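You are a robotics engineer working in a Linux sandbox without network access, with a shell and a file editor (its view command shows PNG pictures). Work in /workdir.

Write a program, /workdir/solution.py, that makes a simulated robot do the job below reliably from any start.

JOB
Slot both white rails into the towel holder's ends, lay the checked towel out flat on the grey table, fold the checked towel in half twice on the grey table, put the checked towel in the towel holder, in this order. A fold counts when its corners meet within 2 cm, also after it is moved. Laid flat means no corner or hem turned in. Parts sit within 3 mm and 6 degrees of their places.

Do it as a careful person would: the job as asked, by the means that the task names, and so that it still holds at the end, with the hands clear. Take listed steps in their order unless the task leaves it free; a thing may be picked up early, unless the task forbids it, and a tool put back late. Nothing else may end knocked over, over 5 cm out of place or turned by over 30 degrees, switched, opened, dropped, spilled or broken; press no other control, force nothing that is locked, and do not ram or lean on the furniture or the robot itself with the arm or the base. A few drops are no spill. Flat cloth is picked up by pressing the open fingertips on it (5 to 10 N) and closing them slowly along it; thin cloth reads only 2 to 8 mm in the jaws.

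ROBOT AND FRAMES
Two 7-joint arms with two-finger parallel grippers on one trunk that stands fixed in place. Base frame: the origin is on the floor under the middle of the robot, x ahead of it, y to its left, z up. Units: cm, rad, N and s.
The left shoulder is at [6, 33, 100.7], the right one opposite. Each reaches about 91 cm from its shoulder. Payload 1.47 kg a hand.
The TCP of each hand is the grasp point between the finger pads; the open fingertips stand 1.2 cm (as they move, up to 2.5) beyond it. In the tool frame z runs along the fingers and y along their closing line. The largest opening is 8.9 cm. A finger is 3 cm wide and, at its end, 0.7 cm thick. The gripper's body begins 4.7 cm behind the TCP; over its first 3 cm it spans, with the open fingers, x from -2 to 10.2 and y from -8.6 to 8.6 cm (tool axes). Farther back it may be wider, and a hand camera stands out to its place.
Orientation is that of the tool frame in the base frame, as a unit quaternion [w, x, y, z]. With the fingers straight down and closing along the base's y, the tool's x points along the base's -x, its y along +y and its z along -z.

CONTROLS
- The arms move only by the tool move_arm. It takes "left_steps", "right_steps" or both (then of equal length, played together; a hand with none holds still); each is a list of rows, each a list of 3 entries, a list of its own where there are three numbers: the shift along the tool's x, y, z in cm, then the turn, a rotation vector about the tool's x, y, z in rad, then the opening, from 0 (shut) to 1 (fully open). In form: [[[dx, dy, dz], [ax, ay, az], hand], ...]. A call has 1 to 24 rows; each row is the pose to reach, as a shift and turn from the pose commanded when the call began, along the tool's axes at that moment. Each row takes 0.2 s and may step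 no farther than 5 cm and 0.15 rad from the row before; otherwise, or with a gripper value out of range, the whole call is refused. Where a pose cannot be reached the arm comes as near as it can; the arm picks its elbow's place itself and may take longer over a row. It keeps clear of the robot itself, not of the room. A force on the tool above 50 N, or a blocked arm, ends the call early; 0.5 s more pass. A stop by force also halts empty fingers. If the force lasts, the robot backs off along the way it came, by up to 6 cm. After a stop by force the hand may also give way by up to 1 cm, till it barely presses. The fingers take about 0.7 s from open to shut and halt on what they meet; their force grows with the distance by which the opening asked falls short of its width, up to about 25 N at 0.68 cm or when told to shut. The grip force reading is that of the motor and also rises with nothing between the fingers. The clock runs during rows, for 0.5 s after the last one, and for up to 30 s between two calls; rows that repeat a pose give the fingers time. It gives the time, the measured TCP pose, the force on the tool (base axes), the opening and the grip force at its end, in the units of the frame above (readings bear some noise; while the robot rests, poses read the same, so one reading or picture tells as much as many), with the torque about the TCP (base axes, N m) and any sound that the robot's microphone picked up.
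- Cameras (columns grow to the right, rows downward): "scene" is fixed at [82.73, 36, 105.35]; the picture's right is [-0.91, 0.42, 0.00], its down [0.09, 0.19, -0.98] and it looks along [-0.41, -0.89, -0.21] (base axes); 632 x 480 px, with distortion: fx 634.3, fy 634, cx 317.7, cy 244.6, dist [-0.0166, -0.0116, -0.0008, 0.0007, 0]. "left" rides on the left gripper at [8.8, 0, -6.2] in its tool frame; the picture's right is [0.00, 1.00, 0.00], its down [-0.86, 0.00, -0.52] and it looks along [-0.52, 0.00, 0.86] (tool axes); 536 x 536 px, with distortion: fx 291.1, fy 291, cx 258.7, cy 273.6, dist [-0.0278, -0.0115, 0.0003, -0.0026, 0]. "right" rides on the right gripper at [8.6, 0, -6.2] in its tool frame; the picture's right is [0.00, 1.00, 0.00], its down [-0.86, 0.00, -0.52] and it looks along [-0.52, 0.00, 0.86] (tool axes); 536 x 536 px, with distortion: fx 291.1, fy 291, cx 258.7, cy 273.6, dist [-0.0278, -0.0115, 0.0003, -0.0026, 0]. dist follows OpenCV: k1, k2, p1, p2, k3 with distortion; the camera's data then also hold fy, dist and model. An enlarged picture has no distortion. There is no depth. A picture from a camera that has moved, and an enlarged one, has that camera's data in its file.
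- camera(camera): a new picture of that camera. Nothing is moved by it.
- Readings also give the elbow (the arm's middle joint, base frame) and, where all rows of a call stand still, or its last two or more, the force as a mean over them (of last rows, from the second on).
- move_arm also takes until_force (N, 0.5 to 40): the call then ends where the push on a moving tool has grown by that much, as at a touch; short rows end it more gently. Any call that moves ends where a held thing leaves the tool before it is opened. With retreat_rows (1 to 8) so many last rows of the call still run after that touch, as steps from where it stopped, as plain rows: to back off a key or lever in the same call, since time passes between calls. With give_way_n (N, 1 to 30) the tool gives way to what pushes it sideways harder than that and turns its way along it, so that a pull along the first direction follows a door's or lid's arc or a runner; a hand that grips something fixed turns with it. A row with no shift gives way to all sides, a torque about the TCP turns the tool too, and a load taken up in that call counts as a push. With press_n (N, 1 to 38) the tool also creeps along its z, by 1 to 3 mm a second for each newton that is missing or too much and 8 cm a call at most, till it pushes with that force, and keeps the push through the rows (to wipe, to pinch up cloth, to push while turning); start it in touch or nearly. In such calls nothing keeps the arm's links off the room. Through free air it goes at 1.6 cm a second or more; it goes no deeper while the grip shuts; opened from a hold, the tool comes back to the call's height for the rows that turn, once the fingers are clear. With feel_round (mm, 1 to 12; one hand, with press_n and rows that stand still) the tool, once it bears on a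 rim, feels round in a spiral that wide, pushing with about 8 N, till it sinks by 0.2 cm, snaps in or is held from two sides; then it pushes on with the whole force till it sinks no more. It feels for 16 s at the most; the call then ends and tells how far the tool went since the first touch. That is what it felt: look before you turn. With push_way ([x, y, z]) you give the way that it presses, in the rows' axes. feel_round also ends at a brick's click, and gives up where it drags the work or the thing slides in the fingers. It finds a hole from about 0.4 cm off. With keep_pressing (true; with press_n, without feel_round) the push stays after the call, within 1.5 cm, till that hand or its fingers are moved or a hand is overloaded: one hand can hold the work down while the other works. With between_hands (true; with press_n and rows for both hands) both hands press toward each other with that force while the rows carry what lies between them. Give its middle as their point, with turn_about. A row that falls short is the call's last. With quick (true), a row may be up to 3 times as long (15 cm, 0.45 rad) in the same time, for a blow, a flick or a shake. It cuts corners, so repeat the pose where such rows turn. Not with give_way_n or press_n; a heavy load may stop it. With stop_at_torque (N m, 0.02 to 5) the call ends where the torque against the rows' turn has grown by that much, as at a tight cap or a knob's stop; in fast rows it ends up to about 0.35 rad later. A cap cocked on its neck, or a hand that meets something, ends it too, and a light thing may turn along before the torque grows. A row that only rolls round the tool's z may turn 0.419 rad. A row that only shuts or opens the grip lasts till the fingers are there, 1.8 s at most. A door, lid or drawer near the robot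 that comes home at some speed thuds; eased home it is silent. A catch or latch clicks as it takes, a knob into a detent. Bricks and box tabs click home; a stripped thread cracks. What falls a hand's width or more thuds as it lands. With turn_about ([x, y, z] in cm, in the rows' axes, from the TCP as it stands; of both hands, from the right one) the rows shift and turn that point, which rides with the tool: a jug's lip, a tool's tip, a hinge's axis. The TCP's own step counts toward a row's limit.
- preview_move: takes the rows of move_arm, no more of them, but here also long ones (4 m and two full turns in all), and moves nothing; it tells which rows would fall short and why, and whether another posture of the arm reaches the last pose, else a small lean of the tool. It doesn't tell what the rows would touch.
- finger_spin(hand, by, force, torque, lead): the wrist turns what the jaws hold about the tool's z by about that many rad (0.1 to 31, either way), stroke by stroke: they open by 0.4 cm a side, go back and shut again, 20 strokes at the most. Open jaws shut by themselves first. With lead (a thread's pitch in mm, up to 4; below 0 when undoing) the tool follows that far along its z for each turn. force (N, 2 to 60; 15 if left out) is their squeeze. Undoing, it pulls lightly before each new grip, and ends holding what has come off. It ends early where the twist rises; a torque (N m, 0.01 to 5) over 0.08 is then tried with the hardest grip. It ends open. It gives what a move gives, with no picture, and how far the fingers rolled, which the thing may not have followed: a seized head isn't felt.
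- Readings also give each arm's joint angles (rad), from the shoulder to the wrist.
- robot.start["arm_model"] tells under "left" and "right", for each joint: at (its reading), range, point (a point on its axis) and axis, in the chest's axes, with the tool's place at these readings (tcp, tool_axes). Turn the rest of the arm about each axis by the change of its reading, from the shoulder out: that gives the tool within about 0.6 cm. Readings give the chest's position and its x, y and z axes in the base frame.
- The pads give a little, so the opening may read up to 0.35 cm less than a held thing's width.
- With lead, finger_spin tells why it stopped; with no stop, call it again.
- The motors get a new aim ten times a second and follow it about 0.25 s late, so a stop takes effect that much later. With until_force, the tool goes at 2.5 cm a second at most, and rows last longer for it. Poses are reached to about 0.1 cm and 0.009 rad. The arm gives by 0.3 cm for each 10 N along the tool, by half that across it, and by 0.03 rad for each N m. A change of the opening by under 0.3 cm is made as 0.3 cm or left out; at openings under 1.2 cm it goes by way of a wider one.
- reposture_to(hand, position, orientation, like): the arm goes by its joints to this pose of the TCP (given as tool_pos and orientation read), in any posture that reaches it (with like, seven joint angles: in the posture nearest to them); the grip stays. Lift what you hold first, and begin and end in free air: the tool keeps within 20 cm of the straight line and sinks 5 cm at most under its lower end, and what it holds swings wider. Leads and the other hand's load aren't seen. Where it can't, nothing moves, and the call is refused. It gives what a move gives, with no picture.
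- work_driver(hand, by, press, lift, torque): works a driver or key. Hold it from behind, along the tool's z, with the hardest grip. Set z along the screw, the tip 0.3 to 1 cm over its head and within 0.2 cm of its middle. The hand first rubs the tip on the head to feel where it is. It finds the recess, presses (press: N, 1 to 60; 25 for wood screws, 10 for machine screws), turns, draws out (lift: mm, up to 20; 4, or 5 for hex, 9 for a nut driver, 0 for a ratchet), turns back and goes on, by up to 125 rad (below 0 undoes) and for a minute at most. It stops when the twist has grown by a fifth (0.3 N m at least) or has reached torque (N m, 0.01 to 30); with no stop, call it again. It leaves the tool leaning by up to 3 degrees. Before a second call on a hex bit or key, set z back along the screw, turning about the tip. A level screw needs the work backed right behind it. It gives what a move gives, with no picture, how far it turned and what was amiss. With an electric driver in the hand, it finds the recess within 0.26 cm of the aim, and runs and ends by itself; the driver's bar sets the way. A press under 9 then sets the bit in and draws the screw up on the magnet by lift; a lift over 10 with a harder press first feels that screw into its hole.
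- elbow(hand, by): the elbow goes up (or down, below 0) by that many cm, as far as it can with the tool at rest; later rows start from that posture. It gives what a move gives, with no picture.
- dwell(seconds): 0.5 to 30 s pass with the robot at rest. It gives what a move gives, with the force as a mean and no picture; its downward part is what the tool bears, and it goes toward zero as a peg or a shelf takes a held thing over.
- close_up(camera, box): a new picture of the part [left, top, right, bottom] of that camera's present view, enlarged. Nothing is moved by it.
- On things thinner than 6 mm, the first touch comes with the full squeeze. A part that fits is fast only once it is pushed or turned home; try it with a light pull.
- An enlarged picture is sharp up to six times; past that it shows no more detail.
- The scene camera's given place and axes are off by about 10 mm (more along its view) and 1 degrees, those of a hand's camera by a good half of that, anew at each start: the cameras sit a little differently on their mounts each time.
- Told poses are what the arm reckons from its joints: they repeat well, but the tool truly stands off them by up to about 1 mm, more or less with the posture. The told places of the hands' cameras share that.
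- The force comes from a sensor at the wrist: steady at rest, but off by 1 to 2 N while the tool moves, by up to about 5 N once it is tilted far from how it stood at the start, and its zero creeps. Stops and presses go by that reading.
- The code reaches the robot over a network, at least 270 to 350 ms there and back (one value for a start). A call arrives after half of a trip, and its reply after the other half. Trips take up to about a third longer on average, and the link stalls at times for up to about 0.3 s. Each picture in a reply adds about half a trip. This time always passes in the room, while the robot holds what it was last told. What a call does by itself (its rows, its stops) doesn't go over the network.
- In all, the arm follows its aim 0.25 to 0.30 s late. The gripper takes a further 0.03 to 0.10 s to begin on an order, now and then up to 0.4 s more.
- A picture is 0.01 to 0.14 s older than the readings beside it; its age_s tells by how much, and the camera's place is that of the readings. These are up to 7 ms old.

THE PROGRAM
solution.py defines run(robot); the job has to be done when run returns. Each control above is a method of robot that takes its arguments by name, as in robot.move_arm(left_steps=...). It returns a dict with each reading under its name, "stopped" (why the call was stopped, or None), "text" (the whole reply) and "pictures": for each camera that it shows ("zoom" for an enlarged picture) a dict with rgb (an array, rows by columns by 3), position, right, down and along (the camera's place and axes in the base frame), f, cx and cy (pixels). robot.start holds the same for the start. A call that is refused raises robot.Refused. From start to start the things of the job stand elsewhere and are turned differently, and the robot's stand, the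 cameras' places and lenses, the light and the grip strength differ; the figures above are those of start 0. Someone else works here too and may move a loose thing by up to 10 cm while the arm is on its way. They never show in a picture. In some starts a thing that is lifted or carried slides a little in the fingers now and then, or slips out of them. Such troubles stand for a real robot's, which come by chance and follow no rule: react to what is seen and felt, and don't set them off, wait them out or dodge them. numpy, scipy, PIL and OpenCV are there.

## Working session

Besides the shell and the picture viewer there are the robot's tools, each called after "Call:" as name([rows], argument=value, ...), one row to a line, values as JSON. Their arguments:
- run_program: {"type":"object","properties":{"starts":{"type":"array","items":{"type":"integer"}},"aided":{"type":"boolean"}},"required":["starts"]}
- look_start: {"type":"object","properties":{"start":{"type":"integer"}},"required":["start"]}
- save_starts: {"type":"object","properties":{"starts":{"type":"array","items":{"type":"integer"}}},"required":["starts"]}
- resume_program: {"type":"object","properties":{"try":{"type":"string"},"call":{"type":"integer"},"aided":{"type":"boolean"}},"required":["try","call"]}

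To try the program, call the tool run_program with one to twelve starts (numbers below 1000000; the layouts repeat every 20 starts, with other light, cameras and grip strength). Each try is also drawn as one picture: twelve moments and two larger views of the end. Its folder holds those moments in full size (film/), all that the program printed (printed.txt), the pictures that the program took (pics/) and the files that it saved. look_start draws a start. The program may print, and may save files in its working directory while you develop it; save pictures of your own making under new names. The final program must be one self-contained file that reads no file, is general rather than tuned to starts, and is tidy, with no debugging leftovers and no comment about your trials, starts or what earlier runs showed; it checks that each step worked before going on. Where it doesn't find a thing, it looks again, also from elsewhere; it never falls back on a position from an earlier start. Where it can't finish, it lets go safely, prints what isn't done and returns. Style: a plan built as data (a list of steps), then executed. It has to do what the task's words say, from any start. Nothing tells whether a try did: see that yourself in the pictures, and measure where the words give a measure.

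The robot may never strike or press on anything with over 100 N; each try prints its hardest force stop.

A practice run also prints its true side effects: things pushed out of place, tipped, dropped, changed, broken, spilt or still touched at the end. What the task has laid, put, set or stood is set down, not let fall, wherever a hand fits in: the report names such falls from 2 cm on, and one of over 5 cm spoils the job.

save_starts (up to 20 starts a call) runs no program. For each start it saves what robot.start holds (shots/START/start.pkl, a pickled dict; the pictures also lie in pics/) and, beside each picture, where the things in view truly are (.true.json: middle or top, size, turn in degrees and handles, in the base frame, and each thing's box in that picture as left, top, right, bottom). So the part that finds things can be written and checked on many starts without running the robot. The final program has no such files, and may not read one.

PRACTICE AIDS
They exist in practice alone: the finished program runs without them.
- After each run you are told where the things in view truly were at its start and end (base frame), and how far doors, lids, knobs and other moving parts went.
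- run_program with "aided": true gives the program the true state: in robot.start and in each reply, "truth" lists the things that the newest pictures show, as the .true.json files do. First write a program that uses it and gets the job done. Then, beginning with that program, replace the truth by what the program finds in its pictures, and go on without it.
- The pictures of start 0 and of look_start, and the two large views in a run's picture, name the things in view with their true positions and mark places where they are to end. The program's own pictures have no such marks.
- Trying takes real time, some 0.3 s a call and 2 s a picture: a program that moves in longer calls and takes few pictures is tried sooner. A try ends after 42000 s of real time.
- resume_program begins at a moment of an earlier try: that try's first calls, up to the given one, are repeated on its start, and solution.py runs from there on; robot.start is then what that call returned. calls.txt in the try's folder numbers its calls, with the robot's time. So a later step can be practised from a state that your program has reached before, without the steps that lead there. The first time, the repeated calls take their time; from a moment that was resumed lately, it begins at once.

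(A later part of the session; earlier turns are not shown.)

```bash
cd /workdir; cat src/60_towel.py
```

```text
# ---------------------------------------------------------------- spreading the towel

SIDE = {"left": 1, "right": -1}
PRESS = 7.0
PINCH_GAP, PINCH_DEPTH, PINCH_INSET = 4.3, 4.1, 1.7
CORNER_DEPTH = {"left": 3.3, "right": PINCH_DEPTH}
HOVER_Z = TABLE_Z + 9
CORNER_DROP, HEM_DROP = 52.0, 47.0
CLOSEST_LOW, CLOSEST_HIGH, UPRIGHT_REACH = 22.0, 13.0, 70.5
EASY_TWIST, SWING_ROWS, DRAG_HALF = 1.7, 6, 14.0
ONE_LAYER, ONE_FOLD, MANY_LAYERS = 0.09, 0.17, 0.65
CAMERAS_INWARD = {"left": PI / 2, "right": 3 * PI / 2}
Needs = collections.namedtuple("Needs", "turns zones spans")
LANE = Needs((-0.05, 0.55), (("anything", 5, (24, 24, 17, 17)), ("low things", 6, (24, 24, 17, 17)), ("tall things", 2, (9, 28, 19, 19))),
             ((SHOULDER["left"], (22, 12), 46, 74), (SHOULDER["right"], (22, -12), 46, 74)))


class TowelHands:
    """The ways in which the hands take cloth up and let it go. turns holds each hand's yaw against the way ahead."""

    def __init__(self, arms):
        self.arms = arms
        self.turns = dict.fromkeys(HANDS, PI)

    def pair(self, spot, half, height, lean=0.0, gap=0.0):
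        """Both hands side by side across a spot, their fingertips so high over the table.

        They lean ahead alike: by the given angle, or as far as the reach of either needs.
        """
        points, way = {hand: at_height(spot.at(0, SIDE[hand] * half), TABLE_Z + height) for hand in HANDS}, heading(spot.angle)
        needed = max(lean_to_reach(hand, points[hand] + [0, 0, 2.5], way=way) @ way for hand in HANDS)
        return {hand: fingertips_at(hand, points[hand], spot.angle + self.turns[hand], gap, max(lean, min(needed, 0.8)) * way)
                for hand in HANDS}

    def work_jaws(self, hands, gaps, **options):
        """Takes the jaws through these openings; opening jaws keep their tips at one height."""
        start = {hand: (self.arms.pos(hand), self.arms.axes(hand)) for hand in hands}
        self.arms.play([{hand: (pos + axes[:, 2] * max(tip_length(gaps[0]) - tip_length(gap), 0), axes, gap)
                         for hand, (pos, axes) in start.items()} for gap in gaps], **options)

    def descend(self, leg, ground=TABLE_Z):
        """Lowers the hands to the cloth; they stop where they meet something."""
        if not self.arms.go(leg, step=1.2, until_force=8) and max(self.arms.fingertips(hand)[2] for hand in leg) > ground + 3:
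            self.raise_hands(leg)
            raise Missed("the fingers met something on their way to the towel")

    def pinch(self, places, gap, least=ONE_FOLD, most=math.inf, ground=TABLE_Z):
        """Presses the open fingertips on the cloth and closes them along it. places maps hands to a point and a yaw."""
        def over(z):
            return {hand: fingertips_at(hand, at_height(point, z), yaw, gap) for hand, (point, yaw) in places.items()}

        arms = self.arms
        arms.go(over(HOVER_Z), rest=1)
        self.descend(over(TABLE_Z + 0.4), ground)
        self.work_jaws(places, [gap, *np.linspace(gap, 1.4, 6), 0.0], press_n=PRESS)
        log("pinch", [(hand, arms.fingertips(hand), arms.width(hand), arms.force(hand)[2], arms.here(hand).lean) for hand in places])
        if any(excess(arms.width(hand), least, most) for hand in places):
            self.work_jaws(places, [0.0, *np.linspace(1.4, gap, 6), gap], press_n=PRESS)
            self.raise_hands(places, HOVER_Z)
            raise Missed("a pinch caught too little cloth or too much")
        arms.holding |= set(places)

    def move(self, *legs, **options):
        """Moves with cloth in the jaws, and makes sure that it is still there."""
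        whole_way = self.arms.go(*legs, **options)
        log("  moved", self.arms.readings["t"], [(hand, self.arms.fingertips(hand), self.arms.width(hand)) for hand in sorted(self.arms.holding)])
        if any(self.arms.width(hand) < 0.07 for hand in self.arms.holding):
            raise Slipped("the towel has left the jaws")
        return whole_way

    def release(self, hands):
        self.arms.holding -= set(hands)
        self.arms.go({hand: self.arms.shifted(hand, 0, PINCH_GAP) for hand in hands})
        self.raise_hands(hands)

    def withdraw(self, hands, gap=1.5, back=4.0):
        """Opens the jaws a little and draws the fingers back along their length."""
        arms = self.arms
        arms.holding -= set(hands)
        arms.go({hand: arms.shifted(hand, 0, gap) for hand in hands})
        with contextlib.suppress(OutOfReach):
            arms.go({hand: arms.shifted(hand, -back * arms.axes(hand)[:, 2]) for hand in hands}, step=1)

    def raise_hands(self, hands, z=HOVER_Z + 6):
        arms = self.arms
        arms.go({hand: arms.shifted(hand, np.array([0, 0, max(0.0, z - arms.fingertips(hand)[2])])) for hand in hands})

    def swing(self, stroke):
        """Swings the hanging towel by this stroke and back at its own pace, so that corners caught in its folds fall out."""
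        start = {hand: (self.arms.pos(hand), self.arms.axes(hand)) for hand in self.arms.holding}
        self.arms.play([{hand: (pos + at_height(stroke * (1 - math.cos(phase)) / 2, 0), axes, 0.0) for hand, (pos, axes) in start.items()}
                        for phase in np.arange(1, 3 * SWING_ROWS + 1) * 2 * PI / SWING_ROWS], quick=True)
        self.arms.call("dwell", seconds=1.0)


class Spreader(TowelHands):
    """Finds the towel, opens it out and lays it flat."""

    def __init__(self, arms, eye):
        super().__init__(arms)
        self.eye = eye
        self.holder = self.table = self.lane = self.where = self.cloth = self.half = None
        self.strung_out = False

    def survey(self, holder):
        """Finds the towel and the free part of the table, and chooses the lane in which it is to lie."""
        middle = np.array([52.0, holder.centre[1] + 40])
        views = [self.eye.look(middle + [0, aside], 55) for aside in (-10, 14)]
        self.holder, self.table = holder, Table(views, middle, holder)
        self.lane = next(self.table.spots(*LANE))
        self.where = self.lane.centre

    def follow(self, holder):
        """Surveys the table afresh if the holder has been moved."""
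        if np.linalg.norm(holder.to_world(BOX_CORNERS * HOLDER_SIZE)[:, None] - self.holder.to_world(BOX_CORNERS * HOLDER_SIZE), axis=2).min(1).max() > 1.5:
            self.survey(holder)

    def observe(self, distance=46, z=CLOTH_Z):
        """The whole towel as seen from above; it is looked for all round where it was last."""
        self.arms.go({"left": PARKED["left"]})
        others = [self.lane.centre, self.holder.centre[:2], self.lane.at(-10, 25), self.lane.at(20), self.lane.at(-20)]
        for _ in range(8):
            try:
                view = self.eye.look(self.where, distance)
                cloth = Cloth(view, self.where, z)
                dump("cloth", (view, self.where))
            except Trouble:
                if not others:
                    raise
                self.where, distance = others.pop(0), 55
                continue
            self.where = cloth.centre
            if cloth.whole:
                self.cloth = cloth
                log("cloth", cloth.centre, cloth.area, [round(c.flaw, 1) for c in cloth.corners()[:4]])
                return cloth
            distance = min(distance + 5, 58)
        raise Trouble("the towel could not be brought into view")

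    def glance(self, point, height):
        """The towel near a point, seen from the right while the left hand holds it."""
        self.arms.go({"right": fingertips_at("right", at_height(point + [0, -2], TABLE_Z + height), PI / 2, FULL_GAP)}, rest=1)
        view = self.eye.snap()
        dump("cloth", (view, point))
        truth()
        return Cloth(view, point)

    def corner_grips(self, hand, corner, extra):
        """The ways to pinch a corner, each a cost, a point, a yaw and the turn that then points the cloth at the other hand.

        The jaws close along an edge, as the weave runs.
        """
        lane, lead, other = self.lane, corner.inward, self.arms.here(HANDS[hand == "left"])
        if hand == "right":
            lead = max([lead, *corner.edges], key=lambda way: way @ (self.arms.fingertips("left")[:2] - corner.tip))
        for (along, across), half_turns in itertools.product((corner.edges, corner.edges[::-1]), (0, 1)):
            point = corner.tip + (CORNER_DEPTH[hand] + extra / 2) * along + (PINCH_INSET + extra) * across
            yaw = nearest_turn(angle_of(along) - PI / 2 + half_turns * PI, easy_yaw(hand, point), 2 * PI)
            aim = fingertips_at(hand, at_height(point, TABLE_Z), yaw, PINCH_GAP)
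            tight = 1 - self.table.room(Spot(point, yaw).border(10.5, 4, 7.5, 7.5), "tall things").min()
            far = stretch(hand, aim.pos, orientation(yaw, aim.lean)) - WRIST_RANGE
            crowded = 12 - math.dist(point - LENS[0] * heading(yaw), other.pos[:2] - LENS[0] * heading(other.yaw))
            easy = easy_yaw(hand, lane.at(-8, SIDE[hand] * 14))
            wanted = nearest_turn(yaw + lane.angle - SIDE[hand] * PI / 2 - angle_of(lead), easy if hand == "left" else yaw, 2 * PI)
            held = np.clip(wanted, easy - EASY_TWIST, easy + EASY_TWIST)
            yield (0.15 * (yaw - easy_yaw(hand, point))**2 + 12 * abs(aim.lean @ along) +
                   1.5 * aim.lean @ aim.lean + max(tight, 0) + max(far, 0) + max(crowded, 0) / 3 + max(2 - self.table.room(point), 0) +
                   abs(wanted - held) + 0.3 * abs(along @ lead)), point, yaw, held - lane.angle

    def pinch_corner(self, hand, find_corners, complaint):
        """Pinches the handiest corner that is found. After a miss it looks again, tries another way and asks less of the grip."""
        tried = []
        for extra, least, most in ((0.0, ONE_FOLD, MANY_LAYERS), (0.0, ONE_LAYER, MANY_LAYERS), (1.2, ONE_LAYER, math.inf)):
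            ways = [(2 * corner.flaw + cost + sum(4 * math.cos(yaw - old_yaw)**2 + 1 for old, old_yaw in tried if math.dist(old, point) < 7),
                     point, yaw, turn)
                    for corner in find_corners() for cost, point, yaw, turn in self.corner_grips(hand, corner, extra)]
            if not ways:
                raise Trouble(complaint)
            cost, point, yaw, self.turns[hand] = min(ways, key=lambda way: way[0])
            log("grip", hand, cost, point, yaw, self.turns[hand])
            with contextlib.suppress(Missed, OutOfReach):
                return self.pinch({hand: (point, yaw)}, PINCH_GAP, least, most)
            self.raise_hands([hand])
            tried.append((point, yaw))
        raise Trouble("the towel's corner cannot be pinched")

    def tips(self, hand, point, height):
        return {hand: fingertips_at(hand, at_height(point, TABLE_Z + height), self.lane.angle + self.turns[hand], 0.0)}

    def abreast(self, ahead, half, height):
        return self.pair(self.lane.moved(ahead), half, height)

    def distances(self, spot, half):
        """How far the hands would be from their shoulders, on either side of a spot."""
        return [np.linalg.norm(spot.at(0, SIDE[hand] * half) - SHOULDER[hand][:2]) for hand in HANDS]

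    def nearest(self, ahead, half, least):
        """The place along the lane, no nearer than ahead, that keeps both hands so far from their shoulders."""
        while min(self.distances(self.lane.moved(ahead), half)) < least:
            ahead += 1
        return ahead

    def fetch(self, cloth):
        """Brings a towel that has fallen in or by the holder back to the lane."""
        arms = self.arms
        points, depth = cloth.chart.points[cloth.mask], ndimage.distance_transform_edt(cloth.mask)[cloth.mask]
        to_rim = abs((abs(self.holder.to_local(at_height(points, TABLE_Z))[:, :2]) - HOLDER_SIZE[:2] / 2).max(1))
        point = points[np.argmax(np.minimum(depth * cloth.chart.cell, 4) + np.minimum(to_rim, 8))]
        self.pinch({"right": (point, closing_yaw("right", point, heading(self.holder.angle)))}, 6.0, ground=RIM_Z)
        self.turns["right"] = PI
        self.move({"right": arms.shifted("right", np.array([0, 0, 45]))}, self.tips("right", self.lane.at(-5, -5), 48), step=3)
        self.put_down()

    def heap_corners(self):
        """The corners of the towel as it lies. If it has been strung out, the end that hung lowest is a true one."""
        cloth = self.observe()
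        if (abs(self.holder.to_local(at_height(cloth.centre, TABLE_Z))[:2]) < HOLDER_SIZE[:2] / 2 + 6).all():
            self.fetch(cloth)
            cloth = self.observe()
        self.arms.go({"right": PARKED["right"]})
        corners, tail = cloth.corners(), cloth.tip_toward(-heading(self.lane.angle))
        return corners + [replace(tail, flaw=min(tail.flaw, 0.4) if self.strung_out else 9.0)]

    def take_corner(self):
        self.pinch_corner("left", self.heap_corners, "no corner of the towel is in sight")
        self.strung_out = False

    def swing_by_corner(self, hand):
        middle = self.lane.at(-6)
        stroke = 24 * SIDE[hand] * left_of(outward(hand, middle))
        self.move({hand: self.arms.shifted(hand, np.array([0, 0, 12]))}, self.tips(hand, middle - stroke / 2, CORNER_DROP + 5), step=3, rest=1)
        self.swing(stroke)

    def take_diagonal(self):
        """Hangs the towel from the left hand, brushes its lowest corner along the table and takes that with the right."""
        line = Spot(self.lane.at(-9, -3), self.lane.angle + 1.1).moved(26)
        self.swing_by_corner("left")
        self.move(self.tips("left", line.at(-39), CORNER_DROP + 4), step=2.5, rest=3)
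        self.move(self.tips("left", line.at(-37), CORNER_DROP), self.tips("left", line.at(-21), CORNER_DROP - 6),
                  self.tips("left", line.centre, 28), step=2.5)

        def tail():
            corner = self.glance(line.at(-28), 22).tip_toward(-heading(line.angle))
            log("tail", corner.tip, corner.flaw, np.linalg.norm(corner.tip - line.centre))
            return [corner] if corner.flaw < TRUE_CORNER or math.dist(corner.tip, line.centre) > 22 else []

        self.pinch_corner("right", tail, "the towel does not hang from a corner")
        if math.dist(self.arms.fingertips("right")[:2], line.centre) < 18:
            self.release(["left"])
            self.move({"right": self.arms.shifted("right", np.array([0, 0, 18]))}, step=3)
            raise Trouble("the left hand had no true corner")

    def tauten(self, spot):
        """Draws the hands apart till the cloth between them pulls; gives half of a span that is just short of that."""
        self.move({"right": self.arms.shifted("right", np.array([0, 0, 8]))}, self.pair(spot, 11.3, 32), step=3)
        self.move(self.pair(spot, 26, 32), step=0.5, until_force=4)
        span = np.linalg.norm(self.arms.fingertips("left") - self.arms.fingertips("right"))
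        log("taut", span, self.arms.force("left"), self.arms.force("right"))
        return span / 2 - 0.5

    def lay_flaps(self, spot):
        """Lays the two corners that hang between the hands on the table, and frees the right hand."""
        line = spot.moved(0, self.half - 24.5)
        self.move(self.pair(line.moved(9), self.half, 30), step=2, rest=3)
        self.move(*[self.pair(line.moved(ahead), self.half, height) for ahead, height in ((7, 27), (-3, 22), (-14, 11))], step=2.5)
        with contextlib.suppress(OutOfReach):
            self.move({**self.tips("left", spot.at(-13, 24), 11), **self.tips("right", spot.at(-15, -11), 2)}, step=2.5)
        self.release(["right"])

    def take_hem(self):
        """Stretches the diagonal, and then trades the right hand's corner for the one next to the left hand's."""
        spot = self.lane.moved(self.nearest(-21, 11, CLOSEST_LOW) + 15)

        def next_corner():
            corners = self.glance(spot.at(4, 3), 30).corners()
            log("flaps", [(np.round(spot.locate(c.tip), 1), c.flaw) for c in corners[:5]])
            return [corner for corner in corners if corner.flaw < 2.3 and np.linalg.norm(corner.tip - spot.at(2, 9)) < 9]

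        self.half = self.tauten(spot)
        if self.half > TOWEL_WIDTH / 2:
            self.lay_flaps(spot)
            self.pinch_corner("right", next_corner, "no corner lies next to the held one")
            self.half = self.tauten(spot)
        if self.half > TOWEL_WIDTH / 2:
            raise Trouble("the corners in hand do not end one hem")

    def hang(self):
        """Lifts the towel clear by both hands and swings it out."""
        self.move(self.abreast(self.nearest(-24, self.half, CLOSEST_LOW) + 14, self.half, HEM_DROP + 1), step=3, rest=1)
        self.swing(-14 * heading(self.lane.angle))

    def lay_back(self):
        """Lays the towel down toward the robot, so that its free hem lies open; the rest piles up at the lane's near end."""
        half, lane = self.half, self.lane
        self.hang()
        start = self.farthest(half, 73)
        run = min(start - 17 - self.nearest(-26, half, CLOSEST_LOW), 36)
        path = [(start - 3, 43.5), (start - 17, 38), (start - 17 - run, 38 - run), (start - 17 - run + min(36 - run, 6), 2)]
        self.move(self.abreast(start, half, HEM_DROP - 1), step=2.5, rest=3)
        self.move(*[self.abreast(ahead, half, height) for ahead, height in path], step=2.5)
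        self.release(HANDS)
        self.where = lane.at(start - 15 - run / 2)

    def drag(self, spot, half, distance, hands=HANDS):
        """Presses the closed fingertips on the cloth beside a spot, and draws it so far ahead."""
        def over(ahead, height, wider=0):
            return {hand: aim for hand, aim in self.pair(spot.moved(ahead), half + wider, height).items() if hand in hands}

        self.turns = dict(CAMERAS_INWARD)
        self.arms.go(over(-5, 20, 3), over(0, 7), rest=1)
        self.descend(over(0, 0.4))
        self.arms.step_through([over(ahead, 0.1) for ahead in [0, 0, *np.linspace(0, distance, min(8 + round(abs(distance)), 22))]], press_n=PRESS)
        log("dragged", [(hand, self.arms.fingertips(hand), self.arms.force(hand), self.arms.here(hand).lean) for hand in hands])
        self.raise_hands(hands)
        self.where = self.where + distance * heading(spot.angle)

    def farthest(self, half, reach):
        """The last place along the lane that keeps both hands within this reach of their shoulders."""
        return max(ahead for ahead in range(-20, 27) if max(self.distances(self.lane.moved(ahead), half)) < reach)

    def lay_away(self, aside):
        """Lays the towel down away from the robot, and undoes the pinches by opening the jaws while they press.

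        aside is how far the middle between the hands lies to the left of the towel's.
        """
        def at(ahead, height, lean=0.0):
            return self.pair(self.lane.moved(ahead, aside), self.half, height, lean)

        start = self.nearest(-33, self.half, CLOSEST_HIGH)
        end = min(self.farthest(self.half, UPRIGHT_REACH - 2), max(start + 47, 15))
        self.move(at(start, 45), step=2, rest=3)
        self.move(at(start + 2, 42), at(start + 14, 36.5), at(end - 2, 3, 0.45), step=2.5)
        self.move(at(end, 0.5, 0.45), at(end, 0.4), step=0.8)
        truth('scene')
        self.arms.holding.clear()
        self.work_jaws(HANDS, [0.0] * 3 + [*np.linspace(1.4, PINCH_GAP + 0.5, 7), PINCH_GAP + 0.5], press_n=PRESS)
        self.raise_hands(HANDS)
        self.where = self.lane.at(end - 19)

    def inset(self, cloth, hem, hand):
        """How far from the towel's side a hand pinches the hem: farther in if that corner is turned in or lies by something."""
        corner = hem.moved(0, SIDE[hand] * TOWEL_WIDTH / 2)
        for inset in PINCH_INSET + np.array([0, 2.7, 4.7])[int(cloth.gap_to(corner.centre) > 1.2):]:
            if self.table.room(corner.moved(-PINCH_DEPTH, -SIDE[hand] * inset).border(4, 4, 1.5, 1.5), "low things").min() > 0.9:
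                break
        return inset

    def relay(self, cloth):
        """Takes the towel by its far hem and lays it out. A hem beyond the upright hands' reach is only drawn nearer."""
        hem = cloth.hem_toward(heading(self.lane.angle))
        if hem is None:
            raise Trouble("the towel's far hem does not lie open")
        insets = {hand: self.inset(cloth, hem, hand) for hand in HANDS}
        aside = (insets["right"] - insets["left"]) / 2
        spot = hem.moved(-PINCH_DEPTH, aside)
        self.half, self.turns = (TOWEL_WIDTH - sum(insets.values())) / 2, dict(CAMERAS_INWARD)
        beyond = max(self.distances(spot, self.half)) - UPRIGHT_REACH
        log("relay", hem.centre, hem.angle, insets, beyond)
        if beyond > 0:
            self.drag(hem.moved(-15), DRAG_HALF - 1.5, -1.1 * beyond - 3)
            raise Missed("the hem was out of reach")
        self.arms.go(self.pair(spot.moved(-5), self.half + 2, 20, gap=PINCH_GAP))
        self.pinch({hand: (spot.at(0, SIDE[hand] * self.half), spot.angle + self.turns[hand]) for hand in HANDS}, PINCH_GAP)
        self.half -= 0.2
        self.move(self.pair(spot.moved(-5), self.half, 12), step=3)
        self.hang()
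        self.lay_away(aside)

    def smooth(self, cloth):
        """Draws the towel straight, and to the middle of the lane, by the very edge of its far hem.

        Where a ridge keeps part of that hem back, one hand draws that part alone.
        """
        right, left = sorted(sorted(cloth.quadrangle()[0], key=lambda corner: self.lane.locate(corner)[0])[2:],
                             key=lambda corner: self.lane.locate(corner)[1])
        hem = Spot((left + right) / 2, angle_of(left - right) - PI / 2)
        right, *between, left = (cloth.outline[np.argsort(np.linalg.norm(cloth.outline - hem.at(0, aside), axis=1))[:20]].mean(0)
                                 for aside in np.linspace(-DRAG_HALF, DRAG_HALF, 9))
        hem = Spot((left + right) / 2, angle_of(left - right) - PI / 2)
        lagging = min(between, key=lambda point: hem.locate(point)[0])
        short = TOWEL_LENGTH / 2 - self.lane.locate(hem.centre)[0]
        log("smooth", hem.centre, hem.angle, np.linalg.norm(left - right), short, hem.locate(lagging))
        if math.cos(hem.angle - self.lane.angle) < 0.9:
            return
        if hem.locate(lagging)[0] < -0.8 and short < 8:
            self.drag(Spot(lagging, hem.angle).moved(-0.8), 0, 1.2 - hem.locate(lagging)[0], ["right"])
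        else:
            self.drag(hem.moved(-0.8), DRAG_HALF, np.clip(short, 3, 16))

    def is_flat(self, cloth):
        corners, stray = cloth.quadrangle()
        sides = np.linalg.norm(corners - np.roll(corners, -1, 0), axis=1)
        log("flat?", sides, stray, [cloth.gap_to(corner) for corner in corners], corners.ravel())
        return (stray < 1.1 and max(cloth.gap_to(corner) for corner in corners) < 1.1 and
                (abs(sides - [TOWEL_LENGTH, TOWEL_WIDTH] * 2) < 1.0).all())

    def lay_flat(self):
        """Lays the towel down and smooths it, again and again, till it is seen to be flat."""
        smoothings = 0
        for _ in range(14):
            cloth = self.observe()
            truth()
            if self.is_flat(cloth):
                return
            try:
                if smoothings:
                    smoothings -= 1
                    self.smooth(cloth)
                else:
                    self.relay(cloth)
                    smoothings = 3
            except (Missed, Slipped):
                self.put_down()
        raise Trouble("the towel does not come to lie flat")

    def string_out(self, hand):
        """Lays the towel that hangs from this hand along the lane, so that its lowest end lies open."""
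        start = self.nearest(-27, 0, CLOSEST_LOW)
        end = max(ahead for ahead in range(-20, 21) if np.linalg.norm(self.lane.at(ahead) - SHOULDER[hand][:2]) < 82)
        self.swing_by_corner(hand)
        self.move(self.tips(hand, self.lane.at(start), CORNER_DROP + 4), step=2.5, rest=3)
        self.move(*[self.tips(hand, self.lane.at(ahead), height)
                    for ahead, height in ((start + 2, CORNER_DROP), (start + 18, CORNER_DROP - 7), (end, 2.5))], step=2.5)
        self.strung_out = True

    def put_down(self):
        """Frees the hands. If one still holds the towel, it first sets it down in the lane."""
        arms = self.arms
        keepers = [hand for hand in HANDS if hand in arms.holding and arms.width(hand) > 0.07][:1]
        arms.holding = set(keepers)
        others = [hand for hand in HANDS if hand not in keepers]
        self.release(others)
        arms.go({hand: PARKED[hand] for hand in others})
        self.where, self.turns = self.lane.centre, dict.fromkeys(HANDS, PI)
        for hand in keepers:
            tips = arms.fingertips(hand)
            way = np.linspace(tips[:2], self.lane.centre, 20)
            spot = way[np.argmax(np.minimum(self.table.room(way, "tall things") - 13, self.table.room(way) - 3).clip(None, 0))]
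            with contextlib.suppress(Slipped):
                if tips[2] < TABLE_Z + 15:
                    self.move(self.tips(hand, spot, 12), self.tips(hand, spot, 2.5), step=2)
                else:
                    self.string_out(hand)
            self.release([hand])
```

```bash
cd /workdir; cat src/70_folds.py src/80_stow.py
```

```text
# ---------------------------------------------------------------- folding the towel

CREASE_GAP, CREASE_INSET = 4.8, 1.8
RIDGE_LIFT = 4.0
TWO_LAYERS = 0.4
BRUSH, LOW_LEAN = 11.0, 0.75
TRY = {"gap": 4.8, "fling": 1}


@dataclass
class Fold:
    """How a fold is made: the hands pinch the crease at both ends, lift it and lay it down toward the robot.

    turn is the hands' yaw against the way ahead, and landing tells what the place needs where the towel is laid.
    lean is how far the hands lie back as the towel first touches: the less it bends there, the less its layers shift.
    """
    turn: float
    lean: float
    landing: Needs


FIRST_FOLD = Fold(PI / 2, 0.6, Needs(
    (0.5, 1.1),
    (("anything", 3.5, (12, 15, 17, 17)), ("low things", 2, (18, 0, 18, 17)), ("tall things", 2, (22, 20, 25, 17))),
    ((SHOULDER["left"], (10, 0), 40, 67), (SHOULDER["right"], (-10, 0), 34, 67), (SHOULDER["right"], (-19, 15), 28, 99),
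     (np.zeros(2), (-19, 15), 28, 99), (SHOULDER["left"], (23, 15), 40, 78), (SHOULDER["right"], (23, -15), 40, 78))))
SECOND_FOLD = Fold(3 * PI / 2, 1.4, Needs(
    (-0.35, 0.1),
    (("anything", 5, (9, 15, 14, 12)), ("low things", 2, (20, 0, 13, 13)), ("tall things", 2, (22, 9, 13, 21))),
    ((SHOULDER["left"], (20, 10), 40, 77), (SHOULDER["right"], (20, -10), 40, 77), (SHOULDER["left"], (-8, 10), 50, 99),
     (SHOULDER["right"], (-8, -10), 45, 99), (np.zeros(2), (-8, 0), 46, 99))))


class Folder(TowelHands):
    """Folds the flat towel. packet is where it lies after a fold, facing along the crease to the left."""

    def __init__(self, arms, spreader):
        super().__init__(arms)
        self.spreader = spreader
        self.packet = self.crease = self.half = self.flap = None

    def find_crease(self, fold):
        """Finds the line that halves the towel's long sides; gives where the hands are to pinch it, along those sides."""
        corners = self.spreader.cloth.quadrangle()[0]
        ends, sides = (corners[[0, 2]] + corners[[1, 3]]) / 2, corners[[0, 3]] - corners[[1, 2]]
        self.crease = Spot(ends.mean(0), nearest_turn(angle_of(ends[1] - ends[0]) - PI / 2, 0))
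        self.half = np.linalg.norm(ends[1] - ends[0]) / 2 - CREASE_INSET
        self.flap = np.linalg.norm(sides, axis=1).mean() / 2
        self.turns = dict.fromkeys(HANDS, fold.turn + nearest_turn(angle_of(sides.sum(0)) - self.crease.angle, 0))
        log("crease", self.crease.centre, math.degrees(self.crease.angle), "skew", 1000 * (self.turns["left"] - fold.turn))
        self.arms.go(self.pair(self.crease, self.half + 4, 21, gap=CREASE_GAP))
        return {hand: (self.crease.at(0, SIDE[hand] * self.half), self.crease.angle + self.turns[hand]) for hand in HANDS}

    def pinch_single(self):
        self.pinch(self.find_crease(FIRST_FOLD), CREASE_GAP)
        truth('scene')

    def pinch_double(self):
        """Raises a ridge in both layers from the edge where they are joined, and then pinches it at the hems."""
        places = self.find_crease(SECOND_FOLD)
        self.pinch({"right": places["right"]}, CREASE_GAP)
        span = 2 * self.half - 3
        lifted = self.crease.at(0, span - math.sqrt(span**2 - RIDGE_LIFT**2) - self.half)
        self.move({"right": fingertips_at("right", at_height(lifted, TABLE_Z + 0.3 + RIDGE_LIFT), places["right"][1], 0.0)}, step=1.4)
        for wider in (0.0, 0.9, 2.0):
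            with contextlib.suppress(Missed):
                self.pinch({"left": places["left"]}, TRY["gap"] + wider, TWO_LAYERS)
                truth('scene')
                return
            truth('scene')
        raise Trouble("the jaws do not catch the lower layer")

    def fold_path(self, landing, lean):
        """The legs that carry the hanging towel to a landing, those that brush it down there, and those of a jerk.

        The jerk takes up the slack that friction would leave in the outer layers.
        """
        crease, drop, low = self.crease, self.flap - 1.2, min(lean, LOW_LEAN)
        end = landing.moved(-drop / 2)
        start = end.moved(drop + BRUSH + 3)
        carry = [self.pair(Spot(crease.centre + share * (start.centre - crease.centre), crease.angle + share * (start.angle - crease.angle)),
                           self.half, drop + 4, share**2 * lean) for share in np.linspace(0, 1, 5)]
        brush = ((drop + BRUSH + 2, drop + 1.2, lean), (drop + 2, drop - 3.5, lean), (9, 3.5, (lean + low) / 2), (7.5, 1.5, low), (13, 3, low))
        jerk = ((3.5, 2, low), (1.5, 1.2, low), (0.5, 1, low), (0, 0.8, low))
        if TRY["fling"] or self.flap < 20:
            brush, jerk = brush[:1], (*np.linspace((drop + 2, drop - 5, lean), (9.5, 4, (lean + low) / 2), round(drop / 7.5)), (7.5, 1.5, low), (7.5, 1.5, low), (10, 2.3, low), (13, 3, low), (13, 3, low)) + jerk
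        return carry, *([self.pair(end.moved(ahead), self.half, height, leant) for ahead, height, leant in part] for part in (brush, jerk))

    def fold(self, fold):
        """Lifts the pinched crease and lays the towel down at the best place that the arms can follow it to."""
        landings = list(self.spreader.table.spots(*fold.landing))
        ways = [(landings[k], fold.lean * (1 - 0.15 * less)) for k, less in
                sorted(itertools.product(range(len(landings)), range(4)), key=lambda way: way[0] + 5 * way[1])]
        landing, lean = next((way for way in ways if self.arms.can_go(*sum(self.fold_path(*way), []))), (landings[0], 0.3))
        log("landing", landing.centre, math.degrees(landing.angle), lean)
        carry, brush, jerk = self.fold_path(landing, lean)
        self.move(carry[0], step=2.5)
        truth('scene')
        self.move(*carry[1:], step=2, rest=3)
        truth('scene')
        self.move(*brush, step=2)
        truth('scene')
        self.arms.step_through(jerk, quick=True)
        truth('scene')
        self.leave(HANDS)
        self.spreader.where, self.packet = landing.centre, Spot(landing.centre, landing.angle + PI / 2)

    def leave(self, hands, gap=1.5):
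        """Lets go of a folded edge, and takes the hands straight up from it."""
        arms = self.arms
        self.withdraw(hands, gap)
        with contextlib.suppress(OutOfReach):
            arms.go({hand: fingertips_at(hand, at_height(arms.fingertips(hand), HOVER_Z + 8), arms.here(hand).yaw, gap) for hand in hands})

    def check_half(self):
        self.check(TOWEL_WIDTH, TOWEL_LENGTH / 2, 36, TABLE_Z + 0.4)

    def check_quarter(self, ground=TABLE_Z):
        self.check(TOWEL_LENGTH / 2, TOWEL_WIDTH / 2, 30, ground + 0.8)

    def check(self, length, width, distance, z):
        cloth = self.spreader.observe(distance, z)
        corners, stray = cloth.quadrangle()
        self.packet = Spot(corners.mean(0), nearest_turn(angle_of((corners[[0, 3]] - corners[[1, 2]]).sum(0)), self.packet.angle))
        dump("packet", self.packet)
        sides = np.linalg.norm(corners - np.roll(corners, -1, 0), axis=1)
        box = cloth.chart.box_round(cloth.mask)
        log("folded", sides, stray, box[2:], corners.ravel())
        truth()
        if stray > 3 or box[2] > length + 4 or box[3] > width + 3:
            raise Trouble("the towel's corners do not meet")


# ---------------------------------------------------------------- putting the folded towel in the holder

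PACKET_LENGTH, PACKET_WIDTH, PACKET_THICKNESS = TOWEL_LENGTH / 2, TOWEL_WIDTH / 2, 0.3
SLIDE_PRESS, SLIDE_LEAD, GATE_GAP = 4.0, 3.5, 4.2
SCOOP_DEPTH, SCOOP_OUTSIDE, FOUR_LAYERS = 4.4, 1.5, 0.36
TOW_HEIGHT, TOW_LEAN, TOW_LENGTH = 9.0, -0.15, 12.0
TAIL_HOME, TAIL_RADIUS = 7.6, 8.0


def packet_border(spot):
    return spot.border(PACKET_LENGTH / 2, PACKET_LENGTH / 2, PACKET_WIDTH / 2, PACKET_WIDTH / 2)


def handier_turn(spots):
    """How far the right wrist must twist to close the jaws along each of these spots, and its yaw against them."""
    return min((max(abs(nearest_turn(spot.angle + turn - easy_yaw("right", spot.centre), 0, 2 * PI)) for spot in spots), turn)
               for turn in (PI / 2, -PI / 2))


@dataclass
class Route:
    """How the folded towel is towed to its home: it comes in askew by bend, and its tail follows an arc."""
    home: Spot
    bend: float

    def tail(self, share):
        """Where the part that trails on the ground is, with this share of the bend still to go."""
        bend = share * self.bend
        return Spot(self.home.at(TAIL_HOME + TAIL_RADIUS * abs(math.sin(bend)), math.copysign(TAIL_RADIUS * (1 - math.cos(bend)), bend)),
                    self.home.angle + bend)

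    def gate(self):
        """Where the towel lies before the holder when the tow begins."""
        entry = self.tail(1)
        rim = max(entry.locate(corner)[0] for corner in rectangle(self.home.centre, self.home.angle, *HOLDER_SIZE[:2]))
        return entry.moved(rim + GATE_GAP + PACKET_LENGTH / 2)

    def tow(self):
        """The hand's places on the way, each with a height and a lean."""
        end = self.home.moved(SCOOP_DEPTH - PACKET_LENGTH / 2)
        return ([(self.tail(1).moved(-3), TOW_HEIGHT, TOW_LEAN)] +
                [(self.tail(share).moved(share - 1 - TOW_LENGTH), TOW_HEIGHT - 2 + 2 * share, TOW_LEAN) for share in np.linspace(1, 0, 6)] +
                [(end.moved(0.3), 3.0, 0.0), (end.moved(-0.2), 1.5, 0.0)])


class Stower(TowelHands):
    """Tows the folded towel into the holder. Its loose end never hangs, so that its layers stay as they are.

    Its spots face from the towel's closed edge, where all layers are joined, to that loose end.
    """

    def __init__(self, arms, folder, work):
        super().__init__(arms)
        self.folder, self.spreader, self.work = folder, folder.spreader, work
        self.route = None

    def confirm_holder(self):
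        self.work.confirm()
        self.spreader.follow(self.work.holder)

    def slide_path(self, gate):
        start = self.folder.packet
        swing = nearest_turn(gate.angle - start.angle, 0, 2 * PI)
        return [Spot(start.centre + share * (gate.centre - start.centre), start.angle + share * swing) for share in np.linspace(0, 1, 7)]

    def route_cost(self, route):
        table, gate = self.spreader.table, route.gate()
        path, edge = self.slide_path(gate), gate.moved(SCOOP_DEPTH / 2 - PACKET_LENGTH / 2)
        spans = [math.dist(point, SHOULDER["right"][:2]) for point in (gate.at(-SLIDE_LEAD), edge.centre)]
        twist = max(handier_turn(path)[0], handier_turn([edge] + [spot for spot, _, _ in route.tow()])[0])
        crowded = max(max(1 - table.room(packet_border(spot), "low things").min(),
                          -table.room(spot.moved(-SLIDE_LEAD).border(9, 9, 11, 11), "tall things").min(), 0) for spot in path[1:])
        return (3 * route.bend**2 + excess(np.array(spans), 25, UPRIGHT_REACH - 1).max()**2 / 2 + 20 * max(twist - 2.2, 0) + 5 * crowded +
                max(1 - table.room(packet_border(gate)).min(), 0)**2 / 4)

    def slide(self, gate):
        """Presses the open fingertips on the towel, and slides it over the table to the gate."""
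        arms, path = self.arms, self.slide_path(gate)
        turn = handier_turn(path)[1]

        def over(spot, z):
            return {"right": fingertips_at("right", at_height(spot.at(-SLIDE_LEAD), z), spot.angle + turn, FULL_GAP)}

        arms.go(over(path[0], HOVER_Z), rest=1)
        self.descend(over(path[0], TABLE_Z + 1.0))
        arms.step_through([over(path[0], TABLE_Z + 0.6)] * 4, press_n=SLIDE_PRESS)
        arms.go(*[over(spot, arms.fingertips("right")[2]) for spot in path[1:]], step=1.5, press_n=SLIDE_PRESS)
        log("slid", arms.fingertips("right"), arms.force("right"), arms.here("right").lean)
        self.raise_hands(["right"])
        self.spreader.where, self.folder.packet = gate.centre, gate

    def line_up(self):
        """Chooses the route into the holder, and slides the towel till it is seen to lie at its gate."""
        holder = self.work.holder
        self.route = min((Route(Spot(holder.centre[:2], holder.angle + half_turns * PI), bend)
                          for half_turns in (0, 1) for bend in np.linspace(-1.5, 1.5, 61)), key=self.route_cost)
        gate = self.route.gate()
        log("route", self.route.home.centre, math.degrees(self.route.home.angle), self.route.bend, gate.centre, self.route_cost(self.route))
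        for _ in range(4):
            packet = self.folder.packet
            log("at gate?", gate.locate(packet.centre), nearest_turn(packet.angle - gate.angle, 0, 2 * PI))
            if math.dist(packet.centre, gate.centre) < 1.2 and math.cos(packet.angle - gate.angle) > 0.995:
                return
            self.slide(gate)
            self.folder.check_quarter()
        raise Trouble("the folded towel does not follow the hand")

    def scoop(self):
        """Gathers all layers at the closed edge into the right hand: one finger pins them, the other comes from outside."""
        arms, wide, edge = self.arms, SCOOP_DEPTH + SCOOP_OUTSIDE, self.folder.packet.moved(-PACKET_LENGTH / 2)
        self.turns["right"] = turn = handier_turn([edge] + [spot for spot, _, _ in self.route.tow()])[1]

        def pose(gap, z):
            """The hand tilts so that the outer finger is on the table while the inner one is on the cloth."""
            thickness = np.interp(gap, [2, wide - 1.5], [PACKET_THICKNESS + 0.15, PACKET_THICKNESS])
            return {"right": fingertips_at("right", at_height(edge.at(SCOOP_DEPTH - gap / 2), z), edge.angle + turn, gap,
                                           math.asin(thickness / (gap + FINGER_THICKNESS)) * heading(edge.angle))}

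        arms.go(pose(wide, HOVER_Z), rest=1)
        self.descend(pose(wide, TABLE_Z + 0.4))
        arms.step_through([pose(gap, TABLE_Z) for gap in [wide] * 4 + [*np.linspace(wide, 1.3, 13)[1:]]], press_n=PRESS)
        log("scooping", arms.fingertips("right"), arms.width("right"), arms.force("right"), arms.here("right").lean)
        self.work_jaws(["right"], [0.0], press_n=PRESS)
        log("scoop", arms.fingertips("right"), arms.width("right"))
        truth('scene')
        if arms.width("right") < FOUR_LAYERS:
            self.let_go(edge.moved(SCOOP_DEPTH), 0.5)
            raise Missed("the jaws did not catch all layers of the folded towel")
        arms.holding.add("right")

    def towing(self, spot, height, lean=0.0, gap=0.0):
        return {"right": fingertips_at("right", at_height(spot.centre, TABLE_Z + height), spot.angle + self.turns["right"], gap,
                                       lean * heading(spot.angle))}

    def let_go(self, spot, height):
        """Opens the jaws with the inner finger standing still, so that the gathered edge unrolls."""
        self.arms.holding.clear()
        self.arms.step_through([self.towing(spot.moved(-gap / 2), height, gap=gap) for gap in [*np.linspace(1.3, 4.8, 6), 4.8, 4.8]])
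        self.raise_hands(["right"])

    def tow(self):
        grip, path = self.folder.packet.moved(SCOOP_DEPTH - PACKET_LENGTH / 2), self.route.tow()
        self.move(self.towing(grip.moved(-0.3), 3), self.towing(grip.moved(-3), TOW_HEIGHT, TOW_LEAN), step=1.5, rest=1)
        truth('scene')
        self.move(*[self.towing(*place) for place in path[:2]], step=1.5)
        truth('scene')
        self.move(*[self.towing(*place) for place in path[2:]], step=1.4, rest=1)
        log("stow force", self.arms.force("right"))
        truth('scene')
        self.let_go(*path[-1][:2])
        self.spreader.where, self.folder.packet = self.route.home.centre, self.route.home

    def check(self):
        """Sees that the towel lies inside the holder, still folded."""
        self.folder.check_quarter(FLOOR_Z)
        log("in holder", self.route.home.locate(self.folder.packet.centre), self.folder.packet.angle - self.route.home.angle)
        corners = at_height(self.spreader.cloth.quadrangle()[0], FLOOR_Z)
        if (abs(self.work.holder.to_local(corners)[:, :2]) > [SLOT_OFFSET, HOLDER_SIZE[1] / 2]).any():
            raise Trouble("the towel is not wholly inside the holder")
```

```bash
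cd /workdir; cat dev/t12.py; ls runs/078_start229 | head -80; grep -v "^spot\|moved" runs/078_start229/log.txt | sed -n '/find room/,$p' | cut -c1-220
```

```text
from t11 import *
import sys
ims=[]
for r in sys.argv[1:]:
    r,_,sel=r.partition(':')
    fs=sorted(glob.glob(f'/workdir/runs/{r}/dump_*_cloth.pkl'))
    if sel: fs=[fs[int(k)] for k in sel.split(',')]
    for f in fs:
        v,near=undump(f)
        try: im=draw(S.Cloth(v,near),27)[::-1,::-1].copy()
        except Exception as e: print(f,e); continue
        cv2.putText(im,r[4:]+' '+os.path.basename(f)[5:7],(4,16),0,.55,(0,0,255),1); ims.append(im)
mont(ims,'/workdir/tmp/m.png',6,320)
calls.txt
dump_01_examine.pkl
dump_02_examine.pkl
dump_03_cloth.pkl
dump_04_cloth.pkl
dump_05_cloth.pkl
dump_06_cloth.pkl
dump_07_cloth.pkl
dump_08_cloth.pkl
dump_09_cloth.pkl
dump_10_cloth.pkl
dump_11_cloth.pkl
dump_12_cloth.pkl
dump_13_cloth.pkl
dump_14_cloth.pkl
dump_15_cloth.pkl
dump_16_cloth.pkl
film
film.png
log.txt
pics
printed.txt
solution.py
state_0000.0.pkl
state_0005.6.pkl
state_0027.8.pkl
state_0034.1.pkl
state_0075.0.pkl
state_0120.2.pkl
state_0128.1.pkl
state_0157.5.pkl
state_0191.7.pkl
state_0241.7.pkl
state_0265.2.pkl
STEP find room on the table 120.2
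STEP take the towel by a corner 128.1
cloth [ 47.32 -10.54] 291.65 [0.9, 1.8, 1.9, 2.0]
grip left 2.04 [56.45 -4.56] 1.94 2.5
pinch [['left', array([56.6 , -4.71, 74.13]), 0.27, 8.0, array([ 0., -0.])]]
STEP take the opposite corner 157.5
   TRUTH [[-5.3, -17.5, 0.1], [-7.4, -4.6, 0.4], [4.1, 14.1, 26.9], [8.7, 8.1, 0.1]] [48.62  0.83] 0.2 103.6 pairs [29.2 34.4 13.1 27.8 42.5 20.5]
tail [ 43.24 -16.95] 1.14 31.31
grip right 2.55 [ 44.83 -12.4 ] 3.15 3.8
pinch [['right', array([ 44.92, -12.42,  74.1 ]), 0.21, 7.2, array([0., 0.])]]
STEP take it by a hem 191.7
taut 51.83 [-0.6 -3.   0. ] [ 0.3  3.4 -0.6]
   TRUTH [[-8.5, -23.0, 1.5], [0.4, -9.6, 0.1], [-5.1, 24.1, 9.9], [13.0, 8.6, 0.1]] [36.15 -3.88] 0.44 86.5 pairs [38.2 35.5 16.1 25.8 48.  22.1]
flaps [[array([ 5.4, 11.8]), 0.38], [array([-4.8, -8.3]), 1.73]]
grip right 1.31 [45.36  2.76] 2.41 1.86
pinch [['right', array([45.56,  2.78, 74.14]), 0.23, 8.1, array([0.  , 0.01])]]
taut 29.44 [-0.4 -0.7  0. ] [ 0.6  0.4 -0.5]
STEP lay it down by that hem 241.7
STEP lay the towel flat 265.2
cloth [45.19 -8.53] 1220.34 [0.3, 0.4, 0.5, 1.5]
   TRUTH [[14.3, -18.6, 0.4], [16.7, 12.6, 0.1], [-13.6, 19.4, 0.2], [-17.3, -13.5, 0.5]] [47.02 -8.53] 0.77 76.9 pairs [32.  31.1 31.3 33.1 47.1 42.9]
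flat? [37.3  33.26 36.15 32.89] 1.16 [1.16, 0.38, 0.66, 0.42] [ 65.39   5.05  28.5   10.61  25.59 -22.52  61.38 -27.6 ]
hem? [ 61.45 -27.33] 0.32 0.13 27.0 33.05
relay [ 63.47 -10.85] -0.13 {'left': 4.4, 'right': 1.7} -7.28
pinch [['left', array([61.17,  1.56, 74.14]), 0.23, 7.0, array([ 0.01, -0.  ])], ['right', array([ 57.72, -24.97,  74.16]), 0.23, 6.8, array([0., 0.])]]
   TRUTH [[21.3, -17.6, 0.1], [21.8, 13.2, 0.1], [-20.3, 18.8, 0.1], [-22.7, -14.4, 0.3]] [43.32 -7.05] 0.92 76.6 pairs [44.1 42.5 30.9 33.4 55.3 52.4]
cloth [44.42 -6.96] 1522.21 [0.2, 0.4, 0.9, 1.3]
   TRUTH [[22.2, -17.6, 0.3], [23.3, 13.2, 0.1], [-21.5, 18.8, 0.1], [-23.9, -14.4, 0.3]] [44.52 -7.05] 0.96 75.7 pairs [46.2 45.2 30.7 33.4 56.9 54.7]
flat? [45.68 33.46 45.3  32.98] 0.87 [0.45, 0.29, 0.22, 0.48] [ 68.45   7.68  22.93  11.52  20.67 -21.87  65.85 -25.2 ]
smooth [67.86 -8.71] -0.07 28.11 4.68 [-1.14, -3.56]
dragged [['right', array([ 68.15, -12.33,  74.2 ]), array([-0.9,  0. ,  5.9]), array([ 0.28, -0.02])]]
cloth [45.76 -7.16] 1534.86 [0.2, 0.4, 1.0, 1.3]
   TRUTH [[22.7, -17.4, 0.2], [23.3, 13.1, 0.1], [-21.9, 18.8, 0.1], [-24.2, -14.4, 0.3]] [45.88 -7.18] 0.97 75.7 pairs [47.  45.6 30.5 33.3 57.4 54.9]
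flat? [46.06 33.29 46.14 32.84] 0.9 [0.46, 0.25, 0.22, 0.61] [ 69.86   7.47  23.96  11.23  21.7  -21.98  67.73 -25.31]
smooth [69.5  -8.88] -0.05 28.15 3.03 [-1.2, -3.58]
dragged [['right', array([ 70.01, -12.49,  74.27]), array([-1.1,  0.3,  6.2]), array([ 0.38, -0.02])]]
cloth [48.11 -7.46] 1535.39 [0.3, 0.4, 1.1, 1.3]
   TRUTH [[22.9, -17.2, 0.2], [23.2, 13.4, 0.1], [-22.0, 18.5, 0.1], [-24.1, -14.7, 0.3]] [48.2 -7.5] 0.97 75.7 pairs [47.1 45.5 30.6 33.3 57.4 55. ]
flat? [46.06 33.26 46.14 32.9 ] 0.88 [0.46, 0.34, 0.22, 0.61] [ 72.07   7.4   26.13  10.72  24.19 -22.49  70.23 -25.44]
smooth [71.86 -9.  ] -0.05 28.08 0.67 [-1.15, -3.62]
dragged [['right', array([ 72.34, -12.58,  74.33]), array([-1. , -0.5,  4.8]), array([ 0.51, -0.02])]]
cloth [50.42 -7.78] 1534.43 [0.3, 0.4, 1.2, 1.3]
   TRUTH [[23.0, -17.0, 0.2], [23.1, 13.5, 0.1], [-22.1, 18.4, 0.1], [-24.0, -14.8, 0.3]] [50.5  -7.78] 0.97 75.7 pairs [47.1 45.5 30.5 33.3 57.3 54.9]
flat? [46.   33.26 46.12 32.91] 0.91 [0.48, 0.34, 0.23, 0.61] [ 74.25   7.27  28.34  10.23  26.61 -22.98  72.66 -25.59]
hem? [ 74.06 -25.09] 1.19 0.3 20.4 33.02
hem? [74.36  7.49] 1.27 0.23 27.15 33.47
relay [73.27 -9.07] -0.08 {'left': 1.7, 'right': 1.7} -0.76
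pinch [['left', array([70.47,  5.92, 74.13]), 0.23, 6.5, array([-0., -0.])], ['right', array([ 68.28, -23.62,  74.1 ]), 0.23, 6.9, array([ 0.01, -0.  ])]]
   TRUTH [[18.7, -17.4, 0.1], [22.5, 12.8, 0.1], [-19.3, 19.0, 0.1], [-22.0, -14.4, 0.3]] [44.47 -6.75] 0.9 75.9 pairs [40.8 42.3 30.4 33.5 52.7 52.1]
cloth [45.7  -6.48] 1474.59 [0.2, 0.4, 1.4, 2.0]
   TRUTH [[19.0, -17.6, 0.1], [24.0, 12.6, 0.1], [-20.2, 19.2, 0.1], [-22.9, -14.3, 0.3]] [45.38 -6.82] 0.93 75.7 pairs [42.  44.7 30.6 33.6 53.8 54.1]
flat? [45.17 33.74 42.92 32.81] 0.94 [0.85, 0.39, 0.29, 0.16] [ 70.12   7.65  25.18  12.21  22.54 -21.43  65.34 -24.81]
smooth [68.25 -8.6 ] -0.15 28.23 4.3 [-1.25, 3.41]
dragged [['right', array([69.24, -5.27, 74.17]), array([-1.8, -0.6,  6.3]), array([ 0.12, -0.02])]]
cloth [47.35 -6.53] 1505.5 [0.2, 0.4, 1.5, 1.9]
   TRUTH [[17.8, -17.6, 0.2], [25.4, 12.0, 0.1], [-20.0, 19.4, 0.1], [-23.3, -13.9, 0.3]] [46.55 -6.82] 0.95 75.8 pairs [41.3 45.9 30.5 33.5 52.9 55.1]
flat? [46.95 33.54 43.55 32.74] 1.22 [1.22, 0.38, 0.28, 0.12] [ 73.18   6.96  26.54  12.32  23.34 -21.06  66.71 -25.13]
smooth [70.09 -9.07] -0.2 28.05 2.43 [-0.39, -3.61]
dragged [['left', array([75.12,  4.14, 74.18]), array([-1.8,  0.4,  6.3]), array([ 0.15, -0.03])], ['right', array([ 69.53, -23.18,  74.12]), array([-1.1,  1.1,  6.3]), array([ 0.15, -0.03])]]
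cloth [49.76 -6.62] 1502.63 [0.3, 0.4, 1.4, 2.2]
   TRUTH [[16.9, -18.0, 0.2], [25.8, 11.6, 0.1], [-19.5, 19.8, 0.1], [-23.4, -13.5, 0.3]] [48.85 -6.92] 0.95 75.8 pairs [40.6 46.  30.9 33.5 52.5 55.2]
flat? [46.75 33.6  43.25 32.91] 0.92 [0.92, 0.41, 0.26, 0.09] [ 75.73   6.48  29.39  12.63  25.6  -20.75  68.58 -25.64]
smooth [72.63 -9.59] -0.22 28.15 -0.14 [-1.04, -0.11]
dragged [['right', array([73.16, -9.75, 74.33]), array([-0.9,  0.8,  6.4]), array([ 0.38, -0.09])]]
cloth [51.84 -7.01] 1489.93 [0.2, 0.3, 1.5, 2.3]
   TRUTH [[16.6, -17.8, 0.1], [25.8, 11.3, 0.1], [-19.3, 19.9, 0.1], [-23.2, -13.3, 0.3]] [50.87 -7.38] 0.94 75.6 pairs [40.1 45.9 30.5 33.4 52.1 54.8]
flat? [46.87 33.5  42.99 32.6 ] 1.21 [1.21, 0.41, 0.24, 0.09] [ 77.99   5.75  31.57  12.26  27.74 -21.02  70.44 -25.96]
TROUBLE Trouble("the towel's far hem does not lie open")
```

```bash
cd /workdir/dev; python3 t12.py 078_start229 && echo ok
```

```text
ok
```

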